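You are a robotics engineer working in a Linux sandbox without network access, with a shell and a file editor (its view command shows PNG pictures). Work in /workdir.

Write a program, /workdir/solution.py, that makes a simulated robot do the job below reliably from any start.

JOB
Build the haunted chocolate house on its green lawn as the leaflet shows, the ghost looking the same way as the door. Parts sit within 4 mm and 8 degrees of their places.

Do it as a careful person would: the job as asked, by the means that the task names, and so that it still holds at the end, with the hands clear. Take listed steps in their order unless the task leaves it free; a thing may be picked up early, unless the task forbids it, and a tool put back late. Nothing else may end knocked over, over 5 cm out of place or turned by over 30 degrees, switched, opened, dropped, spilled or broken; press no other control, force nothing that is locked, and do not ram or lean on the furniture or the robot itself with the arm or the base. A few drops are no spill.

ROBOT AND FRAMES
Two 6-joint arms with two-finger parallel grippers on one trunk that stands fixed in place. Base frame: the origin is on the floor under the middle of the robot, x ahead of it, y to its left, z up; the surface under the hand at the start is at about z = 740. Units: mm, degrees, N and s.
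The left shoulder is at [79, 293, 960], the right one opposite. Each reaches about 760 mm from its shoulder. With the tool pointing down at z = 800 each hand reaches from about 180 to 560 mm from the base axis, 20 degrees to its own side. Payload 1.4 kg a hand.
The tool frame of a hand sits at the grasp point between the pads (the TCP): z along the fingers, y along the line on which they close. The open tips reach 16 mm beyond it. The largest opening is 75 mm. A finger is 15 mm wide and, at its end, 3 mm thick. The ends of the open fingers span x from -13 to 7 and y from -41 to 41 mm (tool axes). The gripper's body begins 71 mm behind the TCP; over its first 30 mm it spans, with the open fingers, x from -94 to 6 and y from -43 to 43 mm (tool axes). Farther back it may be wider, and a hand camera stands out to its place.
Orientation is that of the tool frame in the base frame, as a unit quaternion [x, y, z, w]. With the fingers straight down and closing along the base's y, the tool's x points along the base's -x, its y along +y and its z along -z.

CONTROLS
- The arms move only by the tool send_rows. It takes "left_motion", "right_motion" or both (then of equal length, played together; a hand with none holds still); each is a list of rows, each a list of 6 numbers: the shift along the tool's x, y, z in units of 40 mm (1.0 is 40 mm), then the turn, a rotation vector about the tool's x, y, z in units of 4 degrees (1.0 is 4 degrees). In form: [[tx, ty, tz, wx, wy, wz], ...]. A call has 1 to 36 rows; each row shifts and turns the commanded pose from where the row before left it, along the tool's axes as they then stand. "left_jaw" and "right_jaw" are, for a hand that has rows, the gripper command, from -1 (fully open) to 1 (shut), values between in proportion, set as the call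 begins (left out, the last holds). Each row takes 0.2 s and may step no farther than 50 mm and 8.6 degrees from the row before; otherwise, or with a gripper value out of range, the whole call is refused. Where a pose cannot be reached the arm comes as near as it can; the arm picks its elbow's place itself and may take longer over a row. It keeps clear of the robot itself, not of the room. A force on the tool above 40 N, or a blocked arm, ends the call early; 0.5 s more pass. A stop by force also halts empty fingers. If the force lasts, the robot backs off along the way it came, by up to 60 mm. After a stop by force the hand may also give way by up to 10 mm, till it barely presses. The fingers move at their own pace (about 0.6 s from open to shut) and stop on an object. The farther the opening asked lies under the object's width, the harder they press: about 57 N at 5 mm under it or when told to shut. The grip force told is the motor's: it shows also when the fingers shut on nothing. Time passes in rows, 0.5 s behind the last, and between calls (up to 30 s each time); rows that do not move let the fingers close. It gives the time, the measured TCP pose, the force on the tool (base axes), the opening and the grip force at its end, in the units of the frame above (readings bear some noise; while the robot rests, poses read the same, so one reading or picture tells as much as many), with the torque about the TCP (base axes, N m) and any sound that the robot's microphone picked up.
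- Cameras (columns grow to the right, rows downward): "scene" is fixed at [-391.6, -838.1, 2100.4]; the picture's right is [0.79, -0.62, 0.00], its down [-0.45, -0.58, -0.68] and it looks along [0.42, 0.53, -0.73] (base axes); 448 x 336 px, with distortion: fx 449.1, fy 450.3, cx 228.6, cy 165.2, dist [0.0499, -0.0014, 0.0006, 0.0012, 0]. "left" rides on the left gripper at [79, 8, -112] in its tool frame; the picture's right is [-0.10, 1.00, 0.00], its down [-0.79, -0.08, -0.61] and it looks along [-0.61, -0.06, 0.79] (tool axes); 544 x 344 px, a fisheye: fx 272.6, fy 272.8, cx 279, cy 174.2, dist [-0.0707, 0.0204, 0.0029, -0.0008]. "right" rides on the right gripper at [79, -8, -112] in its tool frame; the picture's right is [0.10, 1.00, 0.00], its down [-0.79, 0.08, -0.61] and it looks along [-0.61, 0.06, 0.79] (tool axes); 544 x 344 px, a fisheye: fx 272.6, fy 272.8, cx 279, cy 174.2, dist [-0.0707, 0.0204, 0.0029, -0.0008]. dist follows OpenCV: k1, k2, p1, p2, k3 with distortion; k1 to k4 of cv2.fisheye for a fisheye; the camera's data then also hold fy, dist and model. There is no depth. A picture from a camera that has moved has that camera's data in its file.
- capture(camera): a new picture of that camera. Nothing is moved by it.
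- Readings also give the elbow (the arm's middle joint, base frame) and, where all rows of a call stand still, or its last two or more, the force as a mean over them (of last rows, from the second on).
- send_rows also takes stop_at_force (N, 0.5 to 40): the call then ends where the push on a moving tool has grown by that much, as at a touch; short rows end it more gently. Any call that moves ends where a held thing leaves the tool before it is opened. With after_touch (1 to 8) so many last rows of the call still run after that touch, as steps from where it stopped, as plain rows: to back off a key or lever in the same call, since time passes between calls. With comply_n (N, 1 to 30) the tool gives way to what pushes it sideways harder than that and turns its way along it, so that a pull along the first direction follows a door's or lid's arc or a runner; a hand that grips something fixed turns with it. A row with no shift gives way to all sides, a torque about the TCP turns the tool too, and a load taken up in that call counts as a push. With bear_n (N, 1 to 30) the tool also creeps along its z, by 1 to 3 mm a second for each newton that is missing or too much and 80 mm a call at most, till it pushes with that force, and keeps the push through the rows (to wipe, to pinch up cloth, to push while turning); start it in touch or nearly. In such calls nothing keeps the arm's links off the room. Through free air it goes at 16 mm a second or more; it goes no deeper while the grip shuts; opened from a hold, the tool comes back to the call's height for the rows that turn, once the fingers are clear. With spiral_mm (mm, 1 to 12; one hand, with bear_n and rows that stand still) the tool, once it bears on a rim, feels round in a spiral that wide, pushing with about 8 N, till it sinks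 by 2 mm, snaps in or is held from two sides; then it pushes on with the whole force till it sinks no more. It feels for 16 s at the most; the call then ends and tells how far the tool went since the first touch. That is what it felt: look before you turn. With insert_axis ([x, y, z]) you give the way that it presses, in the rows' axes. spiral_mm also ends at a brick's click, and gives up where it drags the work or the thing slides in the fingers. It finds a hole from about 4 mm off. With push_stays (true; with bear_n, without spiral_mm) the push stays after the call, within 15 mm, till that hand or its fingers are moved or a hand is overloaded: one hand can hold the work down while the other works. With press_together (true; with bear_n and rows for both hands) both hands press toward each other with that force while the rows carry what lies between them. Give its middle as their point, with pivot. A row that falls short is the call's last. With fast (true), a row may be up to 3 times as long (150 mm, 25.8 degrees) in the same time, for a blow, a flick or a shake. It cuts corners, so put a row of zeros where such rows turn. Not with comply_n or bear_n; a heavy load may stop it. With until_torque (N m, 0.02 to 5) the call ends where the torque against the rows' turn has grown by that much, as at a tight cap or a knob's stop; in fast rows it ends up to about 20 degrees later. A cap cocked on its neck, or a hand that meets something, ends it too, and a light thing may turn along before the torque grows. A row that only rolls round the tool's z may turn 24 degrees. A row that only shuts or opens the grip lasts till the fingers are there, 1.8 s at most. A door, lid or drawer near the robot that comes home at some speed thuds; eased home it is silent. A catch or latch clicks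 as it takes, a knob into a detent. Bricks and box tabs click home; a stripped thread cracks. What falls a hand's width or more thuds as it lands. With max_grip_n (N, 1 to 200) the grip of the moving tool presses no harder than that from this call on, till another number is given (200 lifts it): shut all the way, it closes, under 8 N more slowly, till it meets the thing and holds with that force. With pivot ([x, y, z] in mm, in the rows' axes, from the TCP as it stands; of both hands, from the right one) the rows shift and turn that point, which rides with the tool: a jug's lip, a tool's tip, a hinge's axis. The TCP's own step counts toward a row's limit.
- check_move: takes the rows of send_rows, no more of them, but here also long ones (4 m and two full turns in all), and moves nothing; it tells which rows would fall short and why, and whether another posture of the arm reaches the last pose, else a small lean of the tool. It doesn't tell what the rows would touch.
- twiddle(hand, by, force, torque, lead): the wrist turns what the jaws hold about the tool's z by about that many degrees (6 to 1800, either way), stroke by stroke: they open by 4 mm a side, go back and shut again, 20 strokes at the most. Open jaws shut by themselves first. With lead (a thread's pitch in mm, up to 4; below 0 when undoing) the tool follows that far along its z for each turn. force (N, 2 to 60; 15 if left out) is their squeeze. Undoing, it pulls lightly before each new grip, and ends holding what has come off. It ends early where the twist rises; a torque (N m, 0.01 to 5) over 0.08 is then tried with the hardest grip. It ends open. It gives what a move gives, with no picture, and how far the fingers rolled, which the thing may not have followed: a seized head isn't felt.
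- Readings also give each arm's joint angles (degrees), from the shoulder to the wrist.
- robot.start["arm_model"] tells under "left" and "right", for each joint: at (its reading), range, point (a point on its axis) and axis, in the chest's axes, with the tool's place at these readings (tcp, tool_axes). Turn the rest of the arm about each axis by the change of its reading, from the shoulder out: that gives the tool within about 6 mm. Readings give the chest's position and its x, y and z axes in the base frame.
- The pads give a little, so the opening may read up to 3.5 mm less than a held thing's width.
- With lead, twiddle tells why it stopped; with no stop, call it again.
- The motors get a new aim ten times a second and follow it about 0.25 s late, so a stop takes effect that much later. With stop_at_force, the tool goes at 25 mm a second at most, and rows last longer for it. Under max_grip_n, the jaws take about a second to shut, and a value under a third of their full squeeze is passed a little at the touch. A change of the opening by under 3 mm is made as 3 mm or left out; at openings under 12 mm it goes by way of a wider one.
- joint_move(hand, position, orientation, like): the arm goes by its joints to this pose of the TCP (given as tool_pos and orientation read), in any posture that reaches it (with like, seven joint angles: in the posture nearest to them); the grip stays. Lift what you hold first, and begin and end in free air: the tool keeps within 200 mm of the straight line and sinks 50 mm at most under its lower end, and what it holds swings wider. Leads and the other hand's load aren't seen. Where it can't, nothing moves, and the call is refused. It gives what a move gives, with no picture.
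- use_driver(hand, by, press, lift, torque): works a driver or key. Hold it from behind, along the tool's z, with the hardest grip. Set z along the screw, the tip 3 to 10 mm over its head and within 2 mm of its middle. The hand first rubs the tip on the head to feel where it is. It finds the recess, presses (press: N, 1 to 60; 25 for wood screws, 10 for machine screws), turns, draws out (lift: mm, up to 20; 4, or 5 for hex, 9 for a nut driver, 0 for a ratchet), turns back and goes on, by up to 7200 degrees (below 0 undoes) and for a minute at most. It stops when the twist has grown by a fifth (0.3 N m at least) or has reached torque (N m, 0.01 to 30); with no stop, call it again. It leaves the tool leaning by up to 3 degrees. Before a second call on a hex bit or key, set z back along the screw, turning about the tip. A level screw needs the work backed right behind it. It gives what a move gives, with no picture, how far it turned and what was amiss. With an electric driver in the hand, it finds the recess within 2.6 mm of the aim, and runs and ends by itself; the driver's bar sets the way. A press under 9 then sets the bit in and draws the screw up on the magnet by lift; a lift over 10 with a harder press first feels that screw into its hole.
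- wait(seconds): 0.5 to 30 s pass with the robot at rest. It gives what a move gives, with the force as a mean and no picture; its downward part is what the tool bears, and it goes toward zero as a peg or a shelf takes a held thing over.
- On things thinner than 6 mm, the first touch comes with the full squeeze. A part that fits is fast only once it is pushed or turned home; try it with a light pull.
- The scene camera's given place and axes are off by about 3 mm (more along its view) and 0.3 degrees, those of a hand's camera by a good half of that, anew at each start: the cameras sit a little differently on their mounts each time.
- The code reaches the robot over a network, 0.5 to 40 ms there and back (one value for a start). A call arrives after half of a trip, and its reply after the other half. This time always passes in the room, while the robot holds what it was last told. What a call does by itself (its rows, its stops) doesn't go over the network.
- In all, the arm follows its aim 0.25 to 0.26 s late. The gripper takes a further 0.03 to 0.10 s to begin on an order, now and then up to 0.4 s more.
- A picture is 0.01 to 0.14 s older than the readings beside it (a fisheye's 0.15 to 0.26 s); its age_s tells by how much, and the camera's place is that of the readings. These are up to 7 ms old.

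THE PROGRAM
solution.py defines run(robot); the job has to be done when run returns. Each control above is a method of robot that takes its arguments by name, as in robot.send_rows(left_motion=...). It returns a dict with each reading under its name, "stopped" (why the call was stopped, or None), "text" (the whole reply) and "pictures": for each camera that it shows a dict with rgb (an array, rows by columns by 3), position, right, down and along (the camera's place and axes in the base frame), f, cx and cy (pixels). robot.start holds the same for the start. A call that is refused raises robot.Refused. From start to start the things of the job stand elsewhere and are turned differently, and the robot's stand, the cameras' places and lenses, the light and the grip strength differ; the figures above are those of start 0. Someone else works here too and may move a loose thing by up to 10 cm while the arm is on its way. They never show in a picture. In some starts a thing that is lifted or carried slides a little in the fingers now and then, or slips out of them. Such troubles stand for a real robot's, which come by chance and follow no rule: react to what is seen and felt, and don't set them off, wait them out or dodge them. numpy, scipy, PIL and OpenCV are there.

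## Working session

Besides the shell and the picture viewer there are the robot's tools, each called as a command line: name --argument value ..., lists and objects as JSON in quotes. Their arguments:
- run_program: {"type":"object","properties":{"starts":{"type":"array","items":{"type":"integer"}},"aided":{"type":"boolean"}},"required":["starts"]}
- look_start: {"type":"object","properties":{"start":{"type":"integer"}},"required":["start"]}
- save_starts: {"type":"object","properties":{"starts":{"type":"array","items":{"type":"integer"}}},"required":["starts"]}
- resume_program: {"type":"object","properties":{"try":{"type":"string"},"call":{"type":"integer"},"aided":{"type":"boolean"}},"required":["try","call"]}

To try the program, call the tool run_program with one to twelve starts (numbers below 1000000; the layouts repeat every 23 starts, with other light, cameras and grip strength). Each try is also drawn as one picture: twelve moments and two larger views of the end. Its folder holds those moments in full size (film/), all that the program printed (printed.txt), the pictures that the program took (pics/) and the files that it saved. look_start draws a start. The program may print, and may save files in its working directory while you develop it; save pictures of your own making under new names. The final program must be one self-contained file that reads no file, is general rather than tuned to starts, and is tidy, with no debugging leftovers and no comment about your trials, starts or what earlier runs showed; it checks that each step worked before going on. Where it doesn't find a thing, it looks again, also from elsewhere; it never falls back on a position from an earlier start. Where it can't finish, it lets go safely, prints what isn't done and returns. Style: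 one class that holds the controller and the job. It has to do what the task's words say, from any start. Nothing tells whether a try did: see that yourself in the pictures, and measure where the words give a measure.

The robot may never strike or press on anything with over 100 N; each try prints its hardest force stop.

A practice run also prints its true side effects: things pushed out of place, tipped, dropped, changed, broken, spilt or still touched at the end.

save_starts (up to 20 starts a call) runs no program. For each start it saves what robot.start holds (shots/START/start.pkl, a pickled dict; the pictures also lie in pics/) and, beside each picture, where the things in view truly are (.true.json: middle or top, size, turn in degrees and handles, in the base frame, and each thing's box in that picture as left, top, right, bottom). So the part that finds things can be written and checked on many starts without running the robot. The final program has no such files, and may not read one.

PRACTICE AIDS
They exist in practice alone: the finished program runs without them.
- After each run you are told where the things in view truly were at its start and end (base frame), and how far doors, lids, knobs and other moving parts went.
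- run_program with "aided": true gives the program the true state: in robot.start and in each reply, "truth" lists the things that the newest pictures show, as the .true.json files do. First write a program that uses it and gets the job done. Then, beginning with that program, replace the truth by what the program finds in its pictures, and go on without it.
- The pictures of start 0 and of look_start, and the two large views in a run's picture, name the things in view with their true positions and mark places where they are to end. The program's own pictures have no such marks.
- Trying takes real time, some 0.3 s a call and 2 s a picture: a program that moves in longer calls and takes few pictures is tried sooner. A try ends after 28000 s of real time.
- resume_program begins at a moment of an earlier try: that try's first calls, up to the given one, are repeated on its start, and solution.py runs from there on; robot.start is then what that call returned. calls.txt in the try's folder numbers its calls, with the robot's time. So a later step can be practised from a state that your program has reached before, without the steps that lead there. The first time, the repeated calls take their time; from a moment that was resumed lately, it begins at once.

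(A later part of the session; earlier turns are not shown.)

```bash
cd /workdir && sed -n 525,745p src/p2.py; sed -n 330,500p src/p1.py
```

```text
        """For every third pixel of a view: the odds of each colour, and the depth and colour of what is known there.

        A tombstone may look as pale as paper, and so may much else: the holes, the robot and the floor.
        """
        self.follow(view.arm, view.joints)
        pixels = np.stack(np.meshgrid(np.arange(1, view.rgb.shape[1], 3), np.arange(1, view.rgb.shape[0], 3)), -1)
        rays, camera = to_rays(view.lens, pixels), self.place(view.arm.camera)
        depth, colour, _ = (values.reshape(pixels.shape[:2]) for values in self.cast(view, rays.reshape(-1, 3)))
        odds = np.array([cv2.blur(odds, (3, 3)) for odds in view.odds])
        odds[COLOUR['green']] = cv2.dilate(odds[[COLOUR['green'], COLOUR['moss']]].sum(0), np.ones((5, 5)))
        if sought.kind == 'tombstone':
            stone = odds[[COLOUR['grey'], COLOUR['paper']]].sum(0)
            odds[COLOUR['grey']] = cv2.morphologyEx(stone, cv2.MORPH_CLOSE, np.ones((5, 5)))
            ahead = camera[0, 3] + rays @ camera[0, :3] * (camera[2, 3] - TABLE) / (-rays @ camera[2, :3]).clip(0.01)
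            pale = np.isin(colour, [COLOUR[name] for name in ('hole', 'paper', 'black')])
            colour[pale | (colour < 0) & ((ahead < self.edge + 5) | (ahead > LEAFLET_FOOT))] = COLOUR['grey']
        return Record(camera=np.linalg.inv(camera).astype(np.float32), lens=view.lens, depth=depth, colour=colour,
                      framed=self.framed(view, pixels), odds=odds[:, 1::3, 1::3])

    def stands_shown(self, thing, views):
        """Spots on the table where an upright thing's colours show in these views, the best first, and their spacing.

        Each spot comes as the thing's poses there, turned about the middle of its colours.
        """
        thing.pose = np.eye(4)
        members = [(member.shape, self.place(member)) for member in self.family(thing)]
        thing.pose, dull = None, ('wood', 'grey', 'cream') if thing is self.block and len(members) > 3 else ('wood',)
        inner = np.vstack([apply(pose, (corners + corners.mean(0)) / 2) for shape, pose in members
                           for corners, colour in shape.pieces[:shape.bodies] if colour not in dull])
        inner = inner[np.linspace(0, len(inner) - 1, 16).astype(int)]
        outer = np.vstack([apply(pose, shape.corners) for shape, pose in members])
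        outer = outer[(outer @ AROUND.T).argmax(0)]
        outer = outer * [1, 1, 0] + [0, 0, inner[:, 2].mean()] + AROUND * (8 + 0.2 * (outer * AROUND).sum(1))[:, None]
        colours = sorted({colour for shape, _ in members for colour in shape.colours} - {COLOUR[name] for name in dull})
        clues = [self.clues(view, thing) for view in views]
        for clue in clues:
            bare = clue.framed & (clue.colour < 0)
            clue.image = np.dstack([clue.odds[colours].sum(0) * bare, bare])
        stride = np.ptp(outer[:, :2], axis=0).min() * (0.22 if thing.kind in ROUND else 0.12)
        grid, found, best = table_grid(LEAFLET_AREA if thing is self.leaflet else WORK_AREA, stride), [], []
        centred = shift(y=-inner[:, 1].mean() * (thing is self.block))
        for yaw in self.yaws(thing, 30):
            points = (grid[:, None] + apply(turn(Z, yaw) @ centred, np.vstack([inner, outer]))).astype(np.float32)
            total = sum(sample(clue.image, (to_pixels(clue.lens, apply(clue.camera, points)) - 1) / 3)
                        for clue in clues)
            within, without = total[:, :len(inner)].sum(1), total[:, len(inner):].sum(1)
            score = within[:, 0] / (within[:, 1] + 0.3 * len(inner)) - without[:, 0] / (without[:, 1] + 1)
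            found += [(score[k], grid[k], yaw) for k in np.argsort(-score)[:40]]
        for score, spot, yaw in sorted(found, key=lambda entry: -entry[0]):
            if score > 0.08 and all(length(spot - other) > 3 * stride for other, _ in best):
                best.append((spot, yaw))
        yaws = self.yaws(thing, 15)
        return [shift(*spot) @ turn(Z, np.roll(yaws, -np.searchsorted(yaws, yaw))) @ centred
                for spot, yaw in best[:5]], stride

    def yaws(self, thing, step):
        if thing is self.leaflet:
            return np.arange(-120, -59, step)
        return np.arange(0, 1 if thing.kind in ROUND else 180 if thing.kind == 'roof' else 360, step)

    def suppose(self, thing, stand, stride):
        """Stands a thing on the table in the mind, about a stride from where it may be."""
        self.reset(thing, None, stand, spread(stride, stride, 0.3, 0.1, 0.1, 0 if thing.kind in ROUND else 7))

    def facing(self, thing, views):
        """The views that should show a thing, the best first."""
        sizes = []
        for view in views:
            self.follow(view.arm, view.joints)
            sizes.append(len(self.outline(view, self.family(thing)).owner))
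        return [views[k] for k in np.argsort(sizes)[::-1] if sizes[k] >= 12]

    def confirm(self, thing, views):
        """Fits a thing in each of these views. Returns the share of its outline that was met."""
        met = shown = 0
        for view in views:
            self.follow(view.arm, view.joints)
            support = self.try_fit(view, thing, 0.55)
            count = sum(member.shown for member in self.family(thing))
            met, shown = met + support * count, shown + count
        return met / (shown + 8)

    def settle_on(self, thing, memory):
        """Ends a search with what it has found. Returns whether the thing is known."""
        self.restore(memory)
        self.take_readings(self.reply)
        thing.face, thing.missed = np.zeros(len(FACINGS)), False
        return thing.pose is not None

    def seek(self, thing, views):
        """Finds a thing that stands on the table in these views. It stays unknown unless its outline is met well."""
        thing.parent = None
        stands, stride = self.stands_shown(thing, views)
        blank = self.remember()
        best = 0.6 if thing.kind in TRAYS else 0.5, blank
        for poses in stands:
            self.suppose(thing, poses[0], stride)
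            ranked, matches = self.facing(thing, views), []
            for pose in poses if ranked else ():
                self.follow(ranked[0].arm, ranked[0].joints)
                self.suppose(thing, pose, stride)
                line = self.outline(ranked[0], self.family(thing), spacing=7.0)
                if len(line.owner) >= 6:
                    errors, match = self.align(ranked[0], line)
                    matches.append((match, thing.pose @ as_pose(errors[thing.span] * [1, 1, 0, 0, 0, 1])))
            for _, pose in sorted(matches, key=lambda entry: -entry[0])[:3]:
                self.suppose(thing, pose, stride)
                best = max(best, (self.confirm(thing, ranked[:5]), self.remember()), key=lambda entry: entry[0])
                self.restore(blank)
            self.restore(blank)
            if best[0] > 0.7:
                break
        return self.settle_on(thing, best[1])

    @staticmethod
    def colour_match(thing, clues, poses):
        """How much of what is not yet explained in some views a part would explain at these poses; about 1 at best."""
        (points, normals, colours), scores = surface(thing.kind), 0
        for clue in clues:
            local = clue.camera @ poses.astype(np.float32)
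            seen = apply(local, points)
            depth = length(seen)
            area = -np.einsum('npk,npk->np', normals @ local[:, :3, :3].swapaxes(1, 2), seen) / depth ** 3
            column, row = np.moveaxis((to_pixels(clue.lens, seen) / 3).astype(int), -1, 0)
            row, column = row.clip(0, len(clue.depth) - 1), column.clip(0, len(clue.depth[0]) - 1)
            odds = clue.odds[colours, row, column]
            gains = odds * (clue.colour[row, column] != colours) - 0.4 * (1 - odds)
            scores += (gains * area.clip(0) * clue.framed[row, column] * (depth < clue.depth[row, column] + 4)).mean(1)
        return scores * 4e5 / len(clues)

    def lies_shown(self, thing, clues):
        """Poses of any kind at which a part's colours show best, with their scores; by random search."""
        middle, radius, random = thing.shape.middle, thing.shape.radius, np.random.default_rng(thing.attempts)
        rests = [(other.shape, self.place(other)) for other in self.things
                 if self.known(other) and other is not self.leaflet]

        def rated(middles, attitudes):
            """The poses, none of them sunk into the table, and their scores. Nothing hovers or stands on its tip."""
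            poses = np.tile(np.eye(4), (len(middles), 1, 1))
            poses[:, :3, :3], poses[:, :3, 3] = attitudes, middles - attitudes @ middle
            height = apply(poses, thing.shape.corners)[..., 2].min(1) - TABLE
            poses[:, 2, 3] -= height.clip(max=0)
            hovering = np.minimum(height, distances(rests, middles) - radius).clip(0)
            steady = ((poses[:, 2, 2] > -0.9) | (thing.kind not in POINTED)) / (1 + (hovering / 15) ** 2)
            return poses, self.colour_match(thing, clues, poses) * (1 - height.clip(0) / 400) * steady

        area = (self.edge, WORK_AREA[0][1]), WORK_AREA[1]
        grid = table_grid(area, 8)[:, None] + np.outer([8, 25, 50, 90], [0, 0, 1])
        glow, found = 0, []
        for clue in clues:
            news = sum(clue.odds[colour] * (clue.colour != colour) for colour in set(surface(thing.kind)[2]))
            news = cv2.blur(news * clue.framed, (int(radius / 5),) * 2)
            glow += np.sqrt(sample(news, to_pixels(clue.lens, apply(clue.camera, grid)) / 3).clip(0))
        for _ in range(3):
            spot = grid.reshape(-1, 3)[glow.argmax()]
            glow[length((grid - spot)[..., :2]) < 1.5 * radius] = 0
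            lying = turn(Z, random.uniform(0, 360, 2000)) @ turn(X, random.choice([0, 90, 90, -90], 2000))
            attitudes = np.vstack([lying, MEETINGS[:2000]])[:, :3, :3]
            poses, scores = rated(spot + random.normal(size=(len(attitudes), 3)) * (3 + radius / 6), attitudes)
            found += zip(scores, poses)
        seeds = np.array([pose for _, pose in distinct(thing, found, 0.6 * radius, 30)])
        for stride in np.geomspace(0.2, 0.015, 20):
            steps = random.normal(size=(len(seeds), 50, 6)) * stride * (np.arange(50) > 0)[:, None]
            turns = Rotation.from_rotvec(1.3 * steps[..., 3:].reshape(-1, 3)).as_matrix()
            poses, scores = rated((apply(seeds, middle[None]) + 0.7 * radius * steps[..., :3]).reshape(-1, 3),
                                  turns @ seeds[:, :3, :3].repeat(50, 0))
            chosen = scores.reshape(-1, 50).argmax(1) + 50 * np.arange(len(seeds))
            seeds = poses[chosen]
        return distinct(thing, zip(scores[chosen], seeds), 0.4 * radius, 8)

    def seek_fallen(self, thing, views):
        """Finds a part in these views, however it lies. It stays unknown unless two views show its outline well."""
        clues, about = {id(view): self.clues(view, thing) for view in views}, adjoint(shift(*thing.shape.middle))
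        guesses, blank = self.lies_shown(thing, clues.values()), self.remember()
        best, doubt = (0.0, blank), about @ spread(3, 3, 3, 8, 8, 8 * (thing.kind not in ROUND)) @ about.T
        for _, pose in guesses:
            self.reset(thing, None, pose, doubt)
            ranked, supports, merit = self.facing(thing, views), [], 1.0
            for view in ranked if len(ranked) >= 2 and self.confirm(thing, ranked) > 0.4 else ():
                supports.append(self.confirm(thing, [view]))
                clues[id(view)].camera = np.linalg.inv(self.place(view.arm.camera)).astype(np.float32)
                merit += self.colour_match(thing, [clues[id(view)]], thing.pose[None])[0] / max(guesses[0][0], 0.1)
                merit += (supports[-1] - 0.4) * thing.shown / thing.shape.radius
            if sum(support > 0.5 for support in supports) >= 2:
                self.loosen(thing, doubt / 9)
                best = max(best, (merit, self.remember()), key=lambda entry: entry[0])
            self.restore(blank)
        return self.settle_on(thing, best[1])

    def seek_at_seat(self, part, views):
        """Finds a part that stands in its hole or beside it. Returns whether these views show it so."""
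        blank, seat = self.remember(), self.seats(part)[0]
        best, beside = (0.55, blank), itertools.product((-13, 0, 13), (-13, 0, 13), [FOOT[part.kind][1]])
        for offset in (0, 0, 0), *beside:
            doubt = spread(5, 5, 0.5, 1, 1, 5) if any(offset) else spread(0.5, 0.5, 1, 2, 2, 0.5)
            self.reset(part, part.base, seat @ shift(*offset), doubt)
            ranked = self.facing(part, views)
            if len(ranked) >= 2 and self.confirm(part, ranked) > 0.4:
                best = max(best, (self.confirm(part, ranked), self.remember()), key=lambda entry: entry[0])
            self.restore(blank)
        self.settle_on(part, best[1])
        return best[1] is not blank

    def find_edge(self, views):
        """Finds where the table begins: before that the pictures show something else, or nothing."""
        xs = np.arange(WORK_AREA[0][0], 400, 3.0)
        grid = np.stack(np.meshgrid(xs, np.arange(-400, 501, 10.0), TABLE), -1)[:, :, 0]
        votes = np.full(grid.shape[:2], -0.02)
        for view in views:
            self.follow(view.arm, view.joints)
            rays = unit(apply(np.linalg.inv(self.place(view.arm.camera)), grid))
            pixels = to_pixels(view.lens, rays)
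            bare = self.framed(view, pixels) & (self.cast(view, rays.reshape(-1, 3))[1] < 0).reshape(votes.shape)
            votes += bare * (sample(view.odds[COLOUR['table']], pixels) - 0.3)
        self.take_readings(self.reply)
        feet = [apply(thing.pose, thing.shape.corners)[:, 0].min() for thing in self.things
                if thing.parent is None and thing.pose is not None]
        self.edge = min(xs[np.cumsum(votes.sum(0)).argmin()] + 3, *feet)
    areas = length(np.cross(triangles[:, 1] - triangles[:, 0], triangles[:, 2] - triangles[:, 0]))
    areas = np.cumsum(areas * np.where(colours == COLOUR['green'], 8, 1))
    chosen = np.searchsorted(areas, (np.arange(count) + 0.5) / count * areas[-1])
    points = (np.random.default_rng(0).dirichlet((1, 1, 1), count)[..., None] * triangles[chosen]).sum(1)
    normals = np.vstack([hull.equations[:, :3] for hull in hulls])[chosen]
    heights = (points + 0.3 * normals) @ shape.planes[:, :3].T + shape.planes[:, 3]
    covers = np.maximum.reduceat(heights, shape.firsts, 1) < 0
    colours = np.where(covers.any(1), shape.colours[covers.argmax(1)], colours[chosen])
    colours[(kind == 'tower') & at_tower_windows(points)] = COLOUR['yellow']
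    bare = ~covers[:, :shape.bodies].any(1)
    return points[bare].astype(np.float32), normals[bare].astype(np.float32), colours[bare]


def first_hits(shape, pose, rays):
    """How far rays from the origin run till they meet a model at a pose, and the piece that they meet."""
    depth, piece = np.full(len(rays), np.inf), np.zeros(len(rays), int)
    middle = apply(pose, shape.middle)[0]
    near = np.flatnonzero(length(middle - np.maximum(rays @ middle, 0)[:, None] * rays) < shape.radius + 1)
    if len(near):
        normals = shape.planes[:, :3] @ pose[:3, :3].T
        rate = rays[near] @ normals.T + 1e-12
        reach = (normals @ pose[:3, 3] - shape.planes[:, 3]) / rate
        enter = np.maximum.reduceat(np.where(rate < 0, reach, 0.0), shape.firsts, axis=1)
        leave = np.minimum.reduceat(np.where(rate > 0, reach, np.inf), shape.firsts, axis=1)
        enter[enter >= leave] = np.inf
        depth[near], piece[near] = enter.min(1), enter.argmin(1)
    return depth, piece


def contour(shape, pose, lens, spacing=4.0):
    """Points on the outlines of a model's pieces and on a plate's corners, with their pixels and outward normals."""
    eye = np.linalg.inv(pose)[:, 3]
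    sight = unit(eye[:3] - shape.edges.mean(1))
    slant = (shape.planes[shape.faces, :3] * sight[:, None]).sum(-1)
    crease = shape.sharp & (slant > 0.08).all(1)
    glancing = ((np.abs(shape.planes[shape.faces, Y]) > 0.999) & (slant > 0.01) & (slant < 0.14)).any(1)
    glancing |= (shape.owners >= shape.bodies) & (np.abs(sight[:, shape.thin]) < 0.25)
    shown = np.flatnonzero(((slant.prod(1) < 0) | crease) & ~glancing)
    ends = to_pixels(lens, apply(pose, shape.edges[shown]))
    counts = np.minimum(length(ends[:, 1] - ends[:, 0]) / spacing * np.where(shape.sharp[shown], 2, 1), 60)
    counts = np.diff(np.floor(np.r_[0.5, 0.5 + np.cumsum(counts)])).astype(int)
    edge = np.repeat(shown, counts)
    share = (np.arange(len(edge)) - np.repeat(np.cumsum(counts) - counts, counts) + 0.5) / np.repeat(counts, counts)
    share = np.where(shape.sharp[edge], 0.12 + 0.76 * share, share)
    along = shape.edges[edge, 1] - shape.edges[edge, 0]
    points = shape.edges[edge, 0] + share[:, None] * along
    outward = unit(shape.planes[shape.faces[edge], :3].sum(1))
    pixels, ahead, outside = to_pixels(lens, apply(pose, np.stack([points, points + 0.05 * unit(along),
                                                                   points + 0.05 * outward])))
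    normals = unit(ahead - pixels)[:, ::-1] * [1, -1]
    normals *= np.where(((outside - pixels) * normals).sum(1) < 0, -1, 1)[:, None]
    return points, pixels, normals, shape.owners[edge], crease[edge]


def pixel_rates(lens, pose, points):
    """How the points' pixels move with a small step of their frame: points by 2 by 6."""
    moved = np.stack([pose @ as_pose(step) for step in 0.02 * np.eye(6)])
    return (to_pixels(lens, apply(moved, points)) - to_pixels(lens, apply(pose, points))).transpose(1, 2, 0) / 0.02


def find_edges(view, pixels, normals, inner, outer, reach):
    """Searches along the normals for the step from the inner to the outer colour (-1: any other).

    Returns how far out it lies and how well it shows, from 0 to 1.
    """
    offsets = np.arange(-reach - 2, reach + 2.1, 0.5)
    line = pixels[:, None] + offsets[:, None] * normals[:, None]
    across = (normals[:, ::-1] * [1, -1])[:, None]
    rgb = sum(sample(view.rgb, line + side * across) for side in (-1, 0, 1)) / 3
    shade = shades(rgb) - view.table
    inside, outside = shade[:, :-8], shade[:, 8:]
    step = (shade[:, 2:-6] - shade[:, 6:-2]) / CONTRAST
    fits_inside, fits_outside = (np.max([likeness(side - tint, colour[:, None]) for tint in TINTS], 0)
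                                 for side, colour in ((inside, inner), (outside, outer)))
    fits_outside = np.where(outer[:, None] >= 0, fits_outside ** 2, 1 - 0.8 * likeness(outside, inner[:, None]) ** 3)
    strength = np.maximum((step * unit((inside - outside) / CONTRAST)).sum(-1), 0)
    peak = np.zeros(strength.shape, bool)
    peak[:, 1:-1] = (strength[:, 1:-1] >= strength[:, :-2]) & (strength[:, 1:-1] > strength[:, 2:])
    quality = peak * fits_inside ** 2 * fits_outside * strength ** 2 / (strength ** 2 + 1.0)
    best = (quality * np.exp(-0.4 * (offsets[4:-4] / reach) ** 2)).argmax(1)
    rows = np.arange(len(best))
    window = rgb[rows[:, None], best[:, None] + np.arange(9)]
    direction = (step[rows, best] / CONTRAST) @ TO_SHADES.T / (window.mean(1) + 6)
    slope = np.maximum(-np.diff((window * direction[:, None]).sum(-1)), 0) ** 2 + 1e-12
    return offsets[best + 4] + slope @ np.arange(-1.75, 2, 0.5) / slope.sum(1), quality[rows, best]


# ---------------------------------------------------------------- clearances

def skin(corners, spacing):
    """Points all over a convex body, on its edges first."""
    shape = dark([corners])
    points = [np.linspace(a, b, int(2 * length(b - a) / spacing) + 2) for a, b in shape.edges]
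    for a, b, c in corners[ConvexHull(corners).simplices]:
        count = int(2 * max(length(b - a), length(c - a)) / spacing) + 1
        points.append(a + np.array([(i, j) for i in range(count) for j in range(count - i)]) @ [b - a, c - a] / count)
    points = np.vstack(points)
    return np.vstack([corners, points[np.unique(points // spacing, axis=0, return_index=True)[1]]])


def hand_balls():
    """Balls that cover the shut hand: middle, radius, and which way each goes as the fingers open."""
    balls = [(-44, 0, z, 30, 0) for z in (-120, -150, -180)] + [(x, 0, -126, 12, 0) for x in (0, 20, 40, 60)]
    balls += [(*corner, 11, 0) for corner in box((77, 93), (-13, 13), (-130, -115))]
    for index, body in enumerate(gripper_bodies(0.0)):
        side = np.sign(body[:, 1].mean()) if index else 0
        balls += [(*point, 0, side) for point in skin(body, 7 if body[:, 2].max() > 0 else 12)]
    return np.array(balls)


HAND = hand_balls()
HAND_BACK = HAND[HAND[:, 3] > 0]
SKINS = {kind: np.vstack([skin(corners, 10) for corners, _ in shape.pieces[:shape.bodies]])
         for kind, shape in MODELS.items() if kind != 'leaflet'}
# The robot's slab, its mast and the feet of its arms.
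ROBOT_TRUNK = dark([box((-80, 165), (-440, 440), (795, 868)), box((-80, -12), (-35, 35), (868, 1400)),
                    *(lathe([(52, 868), (52, 1020)], 60, y, 8) for y in (-300, 300))])
LEAFLET_SPACE = dark([np.vstack([plate([(250, 0)], -100, 130), plate([(250, 270)], 92, 130)])])
UNSEEN_SPACE = dark([box((150, 900), (-700, 800), (TABLE, 875))])
# From the table's near edge: the drop before it, and the back corners, which hold other people's things.
DROP = dark([box((-400, 0), (-700, 800), (TABLE - 200, TABLE + 200))])
BACK_CORNERS = dark([box((495, 800), (-800, -385), (TABLE, 835)), box((500, 800), (560, 900), (TABLE, 905))])
# The upper arm, the forearm, the wrist and the back of the hand, by the numbers of their frames.
LINKS = {1: dark([box((-50, 50), (-55, 55), (-40, 300))]), 2: dark([box((-45, 290), (-50, 50), (-45, 105))]),
         3: dark([box((-45, 80), (-45, 45), (-120, 40))]),
         6: dark([box((-78, -10), (-34, 34), (-215, -100)), box((-10, 105), (-26, 26), (-145, -105))])}
GRIPPER_BODY = dark(gripper_bodies(0.0)[:1])
UNSEEN_LEAFLET = dark([box((640, 1000), (-700, 800), (TABLE, 1010))])
WORK_AREA = (150, 800), (-470, 640)
FAR, NO_LOAD = 70.0, np.zeros((0, 3))


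def distances(obstacles, points):
    """How far points lie from the nearest obstacle (a model with its pose), up to FAR."""
    columns = np.ascontiguousarray(points.reshape(-1, 3).T, np.float32)
    nearest = np.full(columns.shape[1], FAR, np.float32)
    low, high = columns.min(1, initial=np.inf), columns.max(1, initial=-np.inf)
    for shape, pose in obstacles:
        middle = apply(pose, shape.middle)[0]
        if length(middle - middle.clip(low, high)) < shape.radius + FAR:
            local = pose[:3, :3].T.astype(np.float32) @ (columns - middle[:, None].astype(np.float32))
            near = np.flatnonzero((np.abs(local) < shape.half[:, None] + FAR).all(0))
            local = local[:, near]
            for planes in shape.walls:
                nearest[near] = np.minimum(nearest[near], (planes[:, :3] @ local + planes[:, 3:]).max(0))
    return nearest.reshape(points.shape[:-1])


def grown(obstacles, margin):
    """Obstacles that count as so much larger on all sides."""
    outward = np.float32([0, 0, 0, margin])
    return [(Record(**dict(vars(shape), walls=[planes - outward for planes in shape.walls])), pose)
            for shape, pose in obstacles]


def hand_room(tools, gap, obstacles, load=NO_LOAD, floor=True):
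    """The room that the table and the obstacles leave about a hand and its load at each of these poses."""
    points = apply(tools, np.vstack([HAND[:, :3] + HAND[:, 4:] * [0, gap / 2, 0], load]))
    room = np.minimum(distances(obstacles, points), points[..., 2] - TABLE * floor)
    return (room - np.r_[HAND[:, 3], np.zeros(len(load))]).min(-1)


def rim(shape):
    """Points about 15 mm apart round a model's foot."""
    x, y, _ = shape.corners.max(0)
    corners = np.array([(x, y, 0), (-x, y, 0), (-x, -y, 0), (x, -y, 0), (x, y, 0)])
    return np.vstack([np.linspace(a, b, int(length(b - a) / 15) + 2)[1:] for a, b in zip(corners, corners[1:])])
```

```bash
cd /workdir && cp solution.py old/solution_042.py && rm -rf old/src_c22 && cp -r src old/src_c22 && python3 -c "import solution; print('ok')"
```

```text
ok
```

run_program --starts '[121,122,123,124,125,126,127,128,129,130,131,132]'

```text
start 121: the program ran to its end; ended at 828 s after 569 calls; force stops 0; side effects: none; picture: runs/042_start121/film.png
truly, at the start (base frame, mm): chocolate lawn middle [504.0, 167.0, 748.0], turned -112.0 degrees; moon gable middle [544.0, 418.0, 807.0], turned -116.0 degrees; door gable middle [501.0, 439.0, 807.0], turned -116.0 degrees; purple roof middle [612.0, -106.0, 786.0], turned -10.0 degrees; side wall middle [458.0, 460.0, 780.0], turned -116.0 degrees; side wall middle [415.0, 481.0, 780.0], turned -116.0 degrees; round tower middle [383.0, -208.0, 799.0], turned -131.0 degrees; purple spire middle [297.0, -2.0, 772.0], turned -16.0 degrees; tombstone middle [384.0, 527.0, 770.0], turned -116.0 degrees; tombstone middle [359.0, 476.0, 770.0], turned -116.0 degrees; chocolate ghost middle [412.0, -41.0, 769.0], turned -87.0 degrees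; chocolate pumpkin middle [299.0, -108.0, 763.0], turned 160.0 degrees; slotted block middle [458.0, 460.0, 749.0], turned -116.0 degrees
truly, at the end (base frame, mm): chocolate lawn middle [427.0, 133.0, 748.0], turned 170.0 degrees; moon gable middle [441.0, 67.0, 805.0], turned 170.0 degrees; door gable middle [456.0, 147.0, 805.0], turned 170.0 degrees; purple roof middle [449.0, 109.0, 852.0], turned -10.0 degrees; side wall middle [398.0, 116.0, 778.0], turned 81.0 degrees; round tower middle [343.0, 115.0, 805.0], turned -111.0 degrees; purple spire middle [343.0, 116.0, 887.0], turned 20.0 degrees; tombstone middle [490.0, 182.0, 768.0], turned 170.0 degrees; tombstone middle [532.0, 176.0, 768.0], turned -9.0 degrees; chocolate ghost middle [349.0, 194.0, 775.0], turned 172.0 degrees; chocolate pumpkin middle [409.0, 192.0, 769.0], turned -149.0 degrees; slotted block middle [458.0, 460.0, 749.0], turned -116.0 degrees

start 122: the program ran to its end; ended at 1032 s after 701 calls; force stops 0; side effects: none; picture: runs/042_start122/film.png
truly, at the start (base frame, mm): chocolate lawn middle [524.0, 207.0, 748.0], turned 176.0 degrees; moon gable middle [569.0, 411.0, 807.0], turned -95.0 degrees; door gable middle [521.0, 415.0, 807.0], turned -95.0 degrees; purple roof middle [619.0, -49.0, 786.0], turned -109.0 degrees; side wall middle [473.0, 420.0, 780.0], turned -95.0 degrees; side wall middle [425.0, 424.0, 780.0], turned -95.0 degrees; round tower middle [480.0, -112.0, 799.0], turned -126.0 degrees; purple spire middle [566.0, -317.0, 772.0], turned -154.0 degrees; tombstone middle [380.0, 457.0, 770.0], turned -95.0 degrees; tombstone middle [375.0, 401.0, 770.0], turned -95.0 degrees; chocolate ghost middle [432.0,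 12.0, 769.0], turned -113.0 degrees; chocolate pumpkin middle [423.0, -295.0, 763.0], turned 93.0 degrees; slotted block middle [473.0, 420.0, 749.0], turned -95.0 degrees
truly, at the end (base frame, mm): chocolate lawn middle [448.0, 170.0, 748.0], turned 177.0 degrees; moon gable middle [470.0, 106.0, 805.0], turned 177.0 degrees; door gable middle [474.0, 187.0, 805.0], turned 177.0 degrees; purple roof middle [472.0, 146.0, 852.0], turned 177.0 degrees; side wall middle [421.0, 150.0, 778.0], turned 87.0 degrees; round tower middle [367.0, 142.0, 805.0], turned 26.0 degrees; purple spire middle [368.0, 142.0, 887.0], turned -94.0 degrees; tombstone middle [504.0, 226.0, 768.0], turned -3.0 degrees; tombstone middle [547.0, 225.0, 768.0], turned 177.0 degrees; chocolate ghost middle [363.0, 222.0, 775.0], turned 175.0 degrees; chocolate pumpkin middle [423.0, 227.0, 769.0], turned 15.0 degrees; slotted block middle [473.0, 420.0, 749.0], turned -95.0 degrees
Trouble: the tower slipped out
Trouble: a pose is out of reach
Trouble: a pose is out of reach

start 123: the program ran to its end; ended at 908 s after 652 calls; force stops 0; side effects: none; picture: runs/042_start123/film.png
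truly, at the start (base frame, mm): chocolate lawn middle [497.0, 182.0, 748.0], turned -26.0 degrees; moon gable middle [572.0, 495.0, 807.0], turned -74.0 degrees; door gable middle [526.0, 482.0, 807.0], turned -74.0 degrees; purple roof middle [489.0, -72.0, 786.0], turned 81.0 degrees; side wall middle [479.0, 469.0, 780.0], turned -74.0 degrees; side wall middle [433.0, 456.0, 780.0], turned -74.0 degrees; round tower middle [624.0, -35.0, 799.0], turned -171.0 degrees; purple spire middle [351.0, -70.0, 772.0], turned 177.0 degrees; tombstone middle [379.0, 470.0, 770.0], turned -74.0 degrees; tombstone middle [394.0, 416.0, 770.0], turned -74.0 degrees; chocolate ghost middle [346.0, -230.0, 769.0], turned 119.0 degrees; chocolate pumpkin middle [506.0, -198.0, 763.0], turned 51.0 degrees; slotted block middle [479.0, 469.0, 749.0], turned -74.0 degrees
truly, at the end (base frame, mm): chocolate lawn middle [497.0, 182.0, 748.0], turned -26.0 degrees; moon gable middle [503.0, 249.0, 805.0], turned -26.0 degrees; purple roof middle [485.0, 212.0, 852.0], turned 154.0 degrees; side wall middle [438.0, 235.0, 778.0], turned -116.0 degrees; round tower middle [583.0, 176.0, 805.0], turned -108.0 degrees; purple spire middle [583.0, 176.0, 887.0], turned -149.0 degrees; tombstone middle [423.0, 152.0, 768.0], turned 154.0 degrees; tombstone middle [385.0, 171.0, 768.0], turned 154.0 degrees; chocolate ghost middle [556.0, 100.0, 775.0], turned -24.0 degrees; chocolate pumpkin middle [498.0, 119.0, 769.0], turned 86.0 degrees; slotted block middle [461.0, 475.0, 749.0], turned -75.0 degrees

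start 124: the program ran to its end; ended at 844 s after 608 calls; force stops 0; side effects: none; picture: runs/042_start124/film.png
truly, at the start (base frame, mm): chocolate lawn middle [418.0, 98.0, 748.0], turned -93.0 degrees; moon gable middle [536.0, 359.0, 807.0], turned -83.0 degrees; door gable middle [488.0, 354.0, 807.0], turned -83.0 degrees; purple roof middle [472.0, -254.0, 786.0], turned 14.0 degrees; side wall middle [440.0, 348.0, 780.0], turned -83.0 degrees; side wall middle [392.0, 343.0, 780.0], turned -83.0 degrees; round tower middle [342.0, -177.0, 799.0], turned -23.0 degrees; purple spire middle [453.0, -91.0, 772.0], turned 166.0 degrees; tombstone middle [342.0, 365.0, 770.0], turned -83.0 degrees; tombstone middle [348.0, 309.0, 770.0], turned -83.0 degrees; chocolate ghost middle [267.0, -49.0, 769.0], turned 135.0 degrees; chocolate pumpkin middle [535.0, -89.0, 763.0], turned 116.0 degrees; slotted block middle [440.0, 348.0, 749.0], turned -83.0 degrees; leaflet middle [726.0, 104.0, 873.0], turned -95.0 degrees
truly, at the end (base frame, mm): chocolate lawn middle [419.0, 97.0, 748.0], turned -93.0 degrees; moon gable middle [483.0, 118.0, 805.0], turned 87.0 degrees; door gable middle [401.0, 122.0, 805.0], turned -93.0 degrees; purple roof middle [444.0, 120.0, 852.0], turned 87.0 degrees; side wall middle [439.0, 70.0, 778.0], turned 177.0 degrees; side wall middle [445.0, 172.0, 778.0], turned -3.0 degrees; round tower middle [447.0, 16.0, 805.0], turned -12.0 degrees; purple spire middle [447.0, 16.0, 887.0], turned 179.0 degrees; tombstone middle [362.0, 154.0, 768.0], turned -93.0 degrees; tombstone middle [365.0, 196.0, 768.0], turned -93.0 degrees; chocolate ghost middle [367.0, 12.0, 775.0], turned -93.0 degrees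; chocolate pumpkin middle [362.0, 72.0, 769.0], turned -162.0 degrees; slotted block middle [441.0, 348.0, 749.0], turned -83.0 degrees
Trouble: the pumpkin is not where it was

start 125: the program ran to its end; ended at 891 s after 631 calls; force stops 0; side effects: none; picture: runs/042_start125/film.png
truly, at the start (base frame, mm): chocolate lawn middle [404.0, 48.0, 748.0], turned -163.0 degrees; moon gable middle [432.0, 382.0, 807.0], turned -64.0 degrees; door gable middle [389.0, 361.0, 807.0], turned -64.0 degrees; purple roof middle [525.0, -323.0, 786.0], turned 49.0 degrees; side wall middle [346.0, 340.0, 780.0], turned -64.0 degrees; side wall middle [303.0, 319.0, 780.0], turned -64.0 degrees; round tower middle [302.0, -203.0, 799.0], turned 64.0 degrees; purple spire middle [252.0, -362.0, 772.0], turned -151.0 degrees; tombstone middle [247.0, 323.0, 770.0], turned -64.0 degrees; tombstone middle [272.0, 273.0, 770.0], turned -64.0 degrees; chocolate ghost middle [398.0, -160.0, 769.0], turned 141.0 degrees; chocolate pumpkin middle [342.0, -373.0, 763.0], turned 132.0 degrees; slotted block middle [346.0, 340.0, 749.0], turned -64.0 degrees
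truly, at the end (base frame, mm): chocolate lawn middle [372.0, 14.0, 748.0], turned 160.0 degrees; moon gable middle [374.0, -54.0, 805.0], turned -19.0 degrees; door gable middle [402.0, 23.0, 805.0], turned 161.0 degrees; purple roof middle [388.0, -15.0, 852.0], turned 160.0 degrees; side wall middle [340.0, 2.0, 778.0], turned -110.0 degrees; round tower middle [285.0, 11.0, 805.0], turned 90.0 degrees; purple spire middle [285.0, 12.0, 887.0], turned -111.0 degrees; tombstone middle [443.0, 52.0, 768.0], turned -20.0 degrees; tombstone middle [483.0, 37.0, 768.0], turned -19.0 degrees; chocolate ghost middle [305.0, 89.0, 775.0], turned 156.0 degrees; chocolate pumpkin middle [364.0, 75.0, 769.0], turned 97.0 degrees; slotted block middle [346.0, 340.0, 749.0], turned -64.0 degrees

start 126: the program ran to its end; ended at 936 s after 685 calls; force stops 0; side effects: none; picture: runs/042_start126/film.png
truly, at the start (base frame, mm): chocolate lawn middle [541.0, 132.0, 748.0], turned 103.0 degrees; moon gable middle [659.0, 383.0, 807.0], turned -105.0 degrees; door gable middle [612.0, 396.0, 807.0], turned -105.0 degrees; purple roof middle [607.0, -231.0, 786.0], turned -100.0 degrees; side wall middle [566.0, 409.0, 780.0], turned -105.0 degrees; side wall middle [520.0, 422.0, 780.0], turned -105.0 degrees; round tower middle [500.0, -408.0, 799.0], turned 11.0 degrees; purple spire middle [472.0, -150.0, 772.0], turned 139.0 degrees; tombstone middle [481.0, 461.0, 770.0], turned -105.0 degrees; tombstone middle [466.0, 407.0, 770.0], turned -105.0 degrees; chocolate ghost middle [407.0, -258.0, 769.0], turned -157.0 degrees; chocolate pumpkin middle [398.0, -74.0, 763.0], turned -116.0 degrees
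truly, at the end (base frame, mm): chocolate lawn middle [456.0, 131.0, 748.0], turned -94.0 degrees; moon gable middle [520.0, 152.0, 805.0], turned -95.0 degrees; door gable middle [439.0, 158.0, 805.0], turned -94.0 degrees; purple roof middle [478.0, 155.0, 852.0], turned -94.0 degrees; side wall middle [476.0, 103.0, 778.0], turned 176.0 degrees; round tower middle [481.0, 49.0, 805.0], turned 67.0 degrees; purple spire middle [482.0, 49.0, 887.0], turned -144.0 degrees; tombstone middle [400.0, 189.0, 768.0], turned -94.0 degrees; tombstone middle [403.0, 231.0, 768.0], turned 86.0 degrees; chocolate ghost middle [402.0, 47.0, 775.0], turned -96.0 degrees; chocolate pumpkin middle [398.0, 108.0, 769.0], turned 104.0 degrees
Trouble: the spire is not where it was

start 127: the program ran to its end; ended at 823 s after 559 calls; force stops 0; side effects: none; picture: runs/042_start127/film.png
truly, at the start (base frame, mm): chocolate lawn middle [432.0, 210.0, 748.0], turned 96.0 degrees; moon gable middle [543.0, 484.0, 807.0], turned -107.0 degrees; door gable middle [497.0, 498.0, 807.0], turned -107.0 degrees; purple roof middle [561.0, -23.0, 786.0], turned 178.0 degrees; side wall middle [451.0, 513.0, 780.0], turned -107.0 degrees; side wall middle [406.0, 527.0, 780.0], turned -107.0 degrees; round tower middle [548.0, -180.0, 799.0], turned 138.0 degrees; purple spire middle [383.0, -167.0, 772.0], turned 11.0 degrees; tombstone middle [368.0, 568.0, 770.0], turned -107.0 degrees; tombstone middle [351.0, 514.0, 770.0], turned -107.0 degrees; chocolate ghost middle [351.0, 6.0, 769.0], turned 77.0 degrees; chocolate pumpkin middle [408.0, -80.0, 763.0], turned 128.0 degrees; slotted block middle [451.0, 513.0, 749.0], turned -107.0 degrees
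truly, at the end (base frame, mm): chocolate lawn middle [355.0, 169.0, 748.0], turned 173.0 degrees; moon gable middle [372.0, 104.0, 805.0], turned 173.0 degrees; door gable middle [382.0, 185.0, 805.0], turned 173.0 degrees; purple roof middle [377.0, 144.0, 852.0], turned 173.0 degrees; side wall middle [326.0, 151.0, 778.0], turned 83.0 degrees; round tower middle [271.0, 147.0, 805.0], turned -169.0 degrees; purple spire middle [271.0, 148.0, 887.0], turned 4.0 degrees; tombstone middle [416.0, 222.0, 768.0], turned -7.0 degrees; tombstone middle [457.0, 217.0, 768.0], turned -7.0 degrees; chocolate ghost middle [273.0, 227.0, 775.0], turned 172.0 degrees; chocolate pumpkin middle [333.0, 228.0, 769.0], turned 2.0 degrees; slotted block middle [451.0, 513.0, 749.0], turned -107.0 degrees

start 128: the program ran to its end; ended at 980 s after 747 calls; force stops 0; side effects: none; picture: runs/042_start128/film.png
truly, at the start (base frame, mm): chocolate lawn middle [563.0, 252.0, 748.0], turned -177.0 degrees; moon gable middle [639.0, 454.0, 807.0], turned -104.0 degrees; door gable middle [593.0, 466.0, 807.0], turned -104.0 degrees; purple roof middle [621.0, -31.0, 786.0], turned 103.0 degrees; side wall middle [546.0, 477.0, 780.0], turned -104.0 degrees; side wall middle [499.0, 488.0, 780.0], turned -104.0 degrees; round tower middle [555.0, -276.0, 799.0], turned 146.0 degrees; purple spire middle [410.0, -57.0, 772.0], turned -160.0 degrees; tombstone middle [459.0, 527.0, 770.0], turned -104.0 degrees; tombstone middle [446.0, 472.0, 770.0], turned -104.0 degrees; chocolate ghost middle [458.0, -184.0, 769.0], turned -177.0 degrees; chocolate pumpkin middle [391.0, 46.0, 763.0], turned -87.0 degrees; slotted block middle [546.0, 477.0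, 749.0], turned -104.0 degrees
truly, at the end (base frame, mm): chocolate lawn middle [485.0, 215.0, 748.0], turned -177.0 degrees; moon gable middle [514.0, 153.0, 805.0], turned -177.0 degrees; door gable middle [510.0, 234.0, 805.0], turned -177.0 degrees; purple roof middle [511.0, 195.0, 852.0], turned 3.0 degrees; side wall middle [460.0, 191.0, 778.0], turned 93.0 degrees; round tower middle [408.0, 179.0, 805.0], turned -168.0 degrees; purple spire middle [407.0, 178.0, 887.0], turned -172.0 degrees; tombstone middle [536.0, 277.0, 768.0], turned -177.0 degrees; tombstone middle [578.0, 280.0, 768.0], turned 3.0 degrees; chocolate ghost middle [395.0, 259.0, 775.0], turned -176.0 degrees; chocolate pumpkin middle [455.0, 268.0, 769.0], turned 126.0 degrees
Trouble: the side wall slipped out
Trouble: the side wall did not go in

start 129: the program ran to its end; ended at 968 s after 730 calls; force stops 0; side effects: none; picture: runs/042_start129/film.png
truly, at the start (base frame, mm): chocolate lawn middle [497.0, 115.0, 748.0], turned 99.0 degrees; moon gable middle [583.0, 396.0, 807.0], turned -87.0 degrees; door gable middle [535.0, 393.0, 807.0], turned -87.0 degrees; purple roof middle [518.0, -165.0, 786.0], turned -89.0 degrees; side wall middle [487.0, 390.0, 780.0], turned -87.0 degrees; side wall middle [439.0, 387.0, 780.0], turned -87.0 degrees; round tower middle [513.0, -376.0, 799.0], turned 130.0 degrees; purple spire middle [373.0, -95.0, 772.0], turned 169.0 degrees; tombstone middle [390.0, 412.0, 770.0], turned -87.0 degrees; tombstone middle [393.0, 356.0, 770.0], turned -87.0 degrees; chocolate ghost middle [339.0, -2.0, 769.0], turned 170.0 degrees; chocolate pumpkin middle [400.0, -180.0, 763.0], turned -100.0 degrees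; slotted block middle [487.0, 390.0, 749.0], turned -87.0 degrees
truly, at the end (base frame, mm): chocolate lawn middle [459.0, 151.0, 748.0], turned 175.0 degrees; moon gable middle [479.0, 87.0, 805.0], turned 175.0 degrees; door gable middle [486.0, 168.0, 805.0], turned 175.0 degrees; purple roof middle [482.0, 127.0, 852.0], turned -5.0 degrees; side wall middle [431.0, 132.0, 778.0], turned -94.0 degrees; round tower middle [377.0, 126.0, 805.0], turned -159.0 degrees; purple spire middle [377.0, 126.0, 887.0], turned -166.0 degrees; tombstone middle [517.0, 207.0, 768.0], turned -4.0 degrees; tombstone middle [560.0, 202.0, 768.0], turned -5.0 degrees; chocolate ghost middle [375.0, 206.0, 775.0], turned 176.0 degrees; chocolate pumpkin middle [436.0, 209.0, 769.0], turned 149.0 degrees; slotted block middle [488.0, 392.0, 749.0], turned -86.0 degrees
Trouble: the roof is not where it was

start 130: the program ran to its end; ended at 1070 s after 765 calls; force stops 0; side effects: none; picture: runs/042_start130/film.png
truly, at the start (base frame, mm): chocolate lawn middle [428.0, 184.0, 748.0], turned 176.0 degrees; moon gable middle [493.0, 417.0, 807.0], turned -98.0 degrees; door gable middle [445.0, 424.0, 807.0], turned -98.0 degrees; purple roof middle [499.0, -105.0, 786.0], turned -172.0 degrees; side wall middle [398.0, 431.0, 780.0], turned -98.0 degrees; side wall middle [350.0, 438.0, 780.0], turned -98.0 degrees; round tower middle [329.0, 20.0, 799.0], turned 155.0 degrees; purple spire middle [653.0, -178.0, 772.0], turned -122.0 degrees; tombstone middle [307.0, 473.0, 770.0], turned -98.0 degrees; tombstone middle [299.0, 418.0, 770.0], turned -98.0 degrees; chocolate ghost middle [377.0, -102.0, 769.0], turned -114.0 degrees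; chocolate pumpkin middle [266.0, -78.0, 763.0], turned 44.0 degrees; slotted block middle [398.0, 431.0, 749.0], turned -98.0 degrees
truly, at the end (base frame, mm): chocolate lawn middle [428.0, 184.0, 748.0], turned 176.0 degrees; moon gable middle [450.0, 120.0, 805.0], turned 176.0 degrees; door gable middle [455.0, 201.0, 805.0], turned 177.0 degrees; purple roof middle [452.0, 161.0, 852.0], turned 176.0 degrees; side wall middle [401.0, 164.0, 778.0], turned 87.0 degrees; round tower middle [347.0, 157.0, 805.0], turned -177.0 degrees; purple spire middle [347.0, 158.0, 887.0], turned -94.0 degrees; tombstone middle [486.0, 241.0, 768.0], turned 177.0 degrees; tombstone middle [528.0, 238.0, 768.0], turned 176.0 degrees; chocolate ghost middle [344.0, 237.0, 775.0], turned 176.0 degrees; chocolate pumpkin middle [404.0, 241.0, 769.0], turned 101.0 degrees; slotted block middle [398.0, 431.0, 749.0], turned -98.0 degrees
Trouble: the tombstone slipped out

start 131: the program ran to its end; ended at 1597 s after 941 calls; force stops 0; side effects: none; picture: runs/042_start131/film.png
truly, at the start (base frame, mm): chocolate lawn middle [485.0, 50.0, 748.0], turned -175.0 degrees; moon gable middle [639.0, 299.0, 807.0], turned -120.0 degrees; door gable middle [597.0, 323.0, 807.0], turned -120.0 degrees; purple roof middle [620.0, -168.0, 786.0], turned 81.0 degrees; side wall middle [556.0, 347.0, 780.0], turned -120.0 degrees; side wall middle [514.0, 370.0, 780.0], turned -120.0 degrees; round tower middle [440.0, -162.0, 799.0], turned -172.0 degrees; purple spire middle [415.0, -317.0, 772.0], turned 14.0 degrees; tombstone middle [487.0, 419.0, 770.0], turned -120.0 degrees; tombstone middle [459.0, 370.0, 770.0], turned -120.0 degrees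; chocolate ghost middle [681.0, 23.0, 769.0], turned -167.0 degrees; chocolate pumpkin middle [525.0, -291.0, 763.0], turned 90.0 degrees; slotted block middle [556.0, 347.0, 749.0], turned -120.0 degrees
truly, at the end (base frame, mm): chocolate lawn middle [465.0, 120.0, 748.0], turned -119.0 degrees; moon gable middle [531.0, 112.0, 805.0], turned -119.0 degrees; door gable middle [459.0, 151.0, 805.0], turned -119.0 degrees; purple roof middle [496.0, 131.0, 852.0], turned 61.0 degrees; side wall middle [471.0, 87.0, 778.0], turned 151.0 degrees; round tower middle [453.0, 35.0, 805.0], turned -174.0 degrees; purple spire middle [454.0, 35.0, 887.0], turned 88.0 degrees; tombstone middle [438.0, 196.0, 768.0], turned -118.0 degrees; tombstone middle [458.0, 233.0, 768.0], turned -119.0 degrees; chocolate ghost middle [381.0, 66.0, 775.0], turned -120.0 degrees; chocolate pumpkin middle [402.0, 122.0, 769.0], turned 136.0 degrees

start 132: the program ran to its end; ended at 1132 s after 776 calls; force stops 0; side effects: none; picture: runs/042_start132/film.png
truly, at the start (base frame, mm): chocolate lawn middle [563.0, 106.0, 748.0], turned 175.0 degrees; moon gable middle [585.0, 317.0, 807.0], turned -86.0 degrees; door gable middle [537.0, 313.0, 807.0], turned -86.0 degrees; purple roof middle [728.0, -306.0, 786.0], turned -101.0 degrees; side wall middle [489.0, 310.0, 780.0], turned -86.0 degrees; side wall middle [441.0, 307.0, 780.0], turned -86.0 degrees; round tower middle [476.0, -163.0, 799.0], turned -144.0 degrees; purple spire middle [352.0, 8.0, 772.0], turned 167.0 degrees; tombstone middle [391.0, 331.0, 770.0], turned -86.0 degrees; tombstone middle [395.0, 275.0, 770.0], turned -86.0 degrees; chocolate ghost middle [393.0,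 -191.0, 769.0], turned -54.0 degrees; chocolate pumpkin middle [407.0, -64.0, 763.0], turned -73.0 degrees; slotted block middle [489.0, 310.0, 749.0], turned -86.0 degrees
truly, at the end (base frame, mm): chocolate lawn middle [573.0, -2.0, 748.0], turned -99.0 degrees; moon gable middle [638.0, 13.0, 805.0], turned -99.0 degrees; door gable middle [558.0, 26.0, 805.0], turned -99.0 degrees; purple roof middle [600.0, 19.0, 852.0], turned -99.0 degrees; side wall middle [590.0, -31.0, 778.0], turned 171.0 degrees; round tower middle [591.0, -85.0, 805.0], turned -65.0 degrees; purple spire middle [592.0, -85.0, 887.0], turned -143.0 degrees; tombstone middle [522.0, 61.0, 768.0], turned 81.0 degrees; tombstone middle [529.0, 102.0, 768.0], turned -99.0 degrees; chocolate ghost middle [511.0, -81.0, 775.0], turned -99.0 degrees; chocolate pumpkin middle [514.0, -21.0, 769.0], turned 129.0 degrees; slotted block middle [489.0, 308.0, 749.0], turned -86.0 degrees
Trouble: the lawn slipped out
Not done: side wall
```

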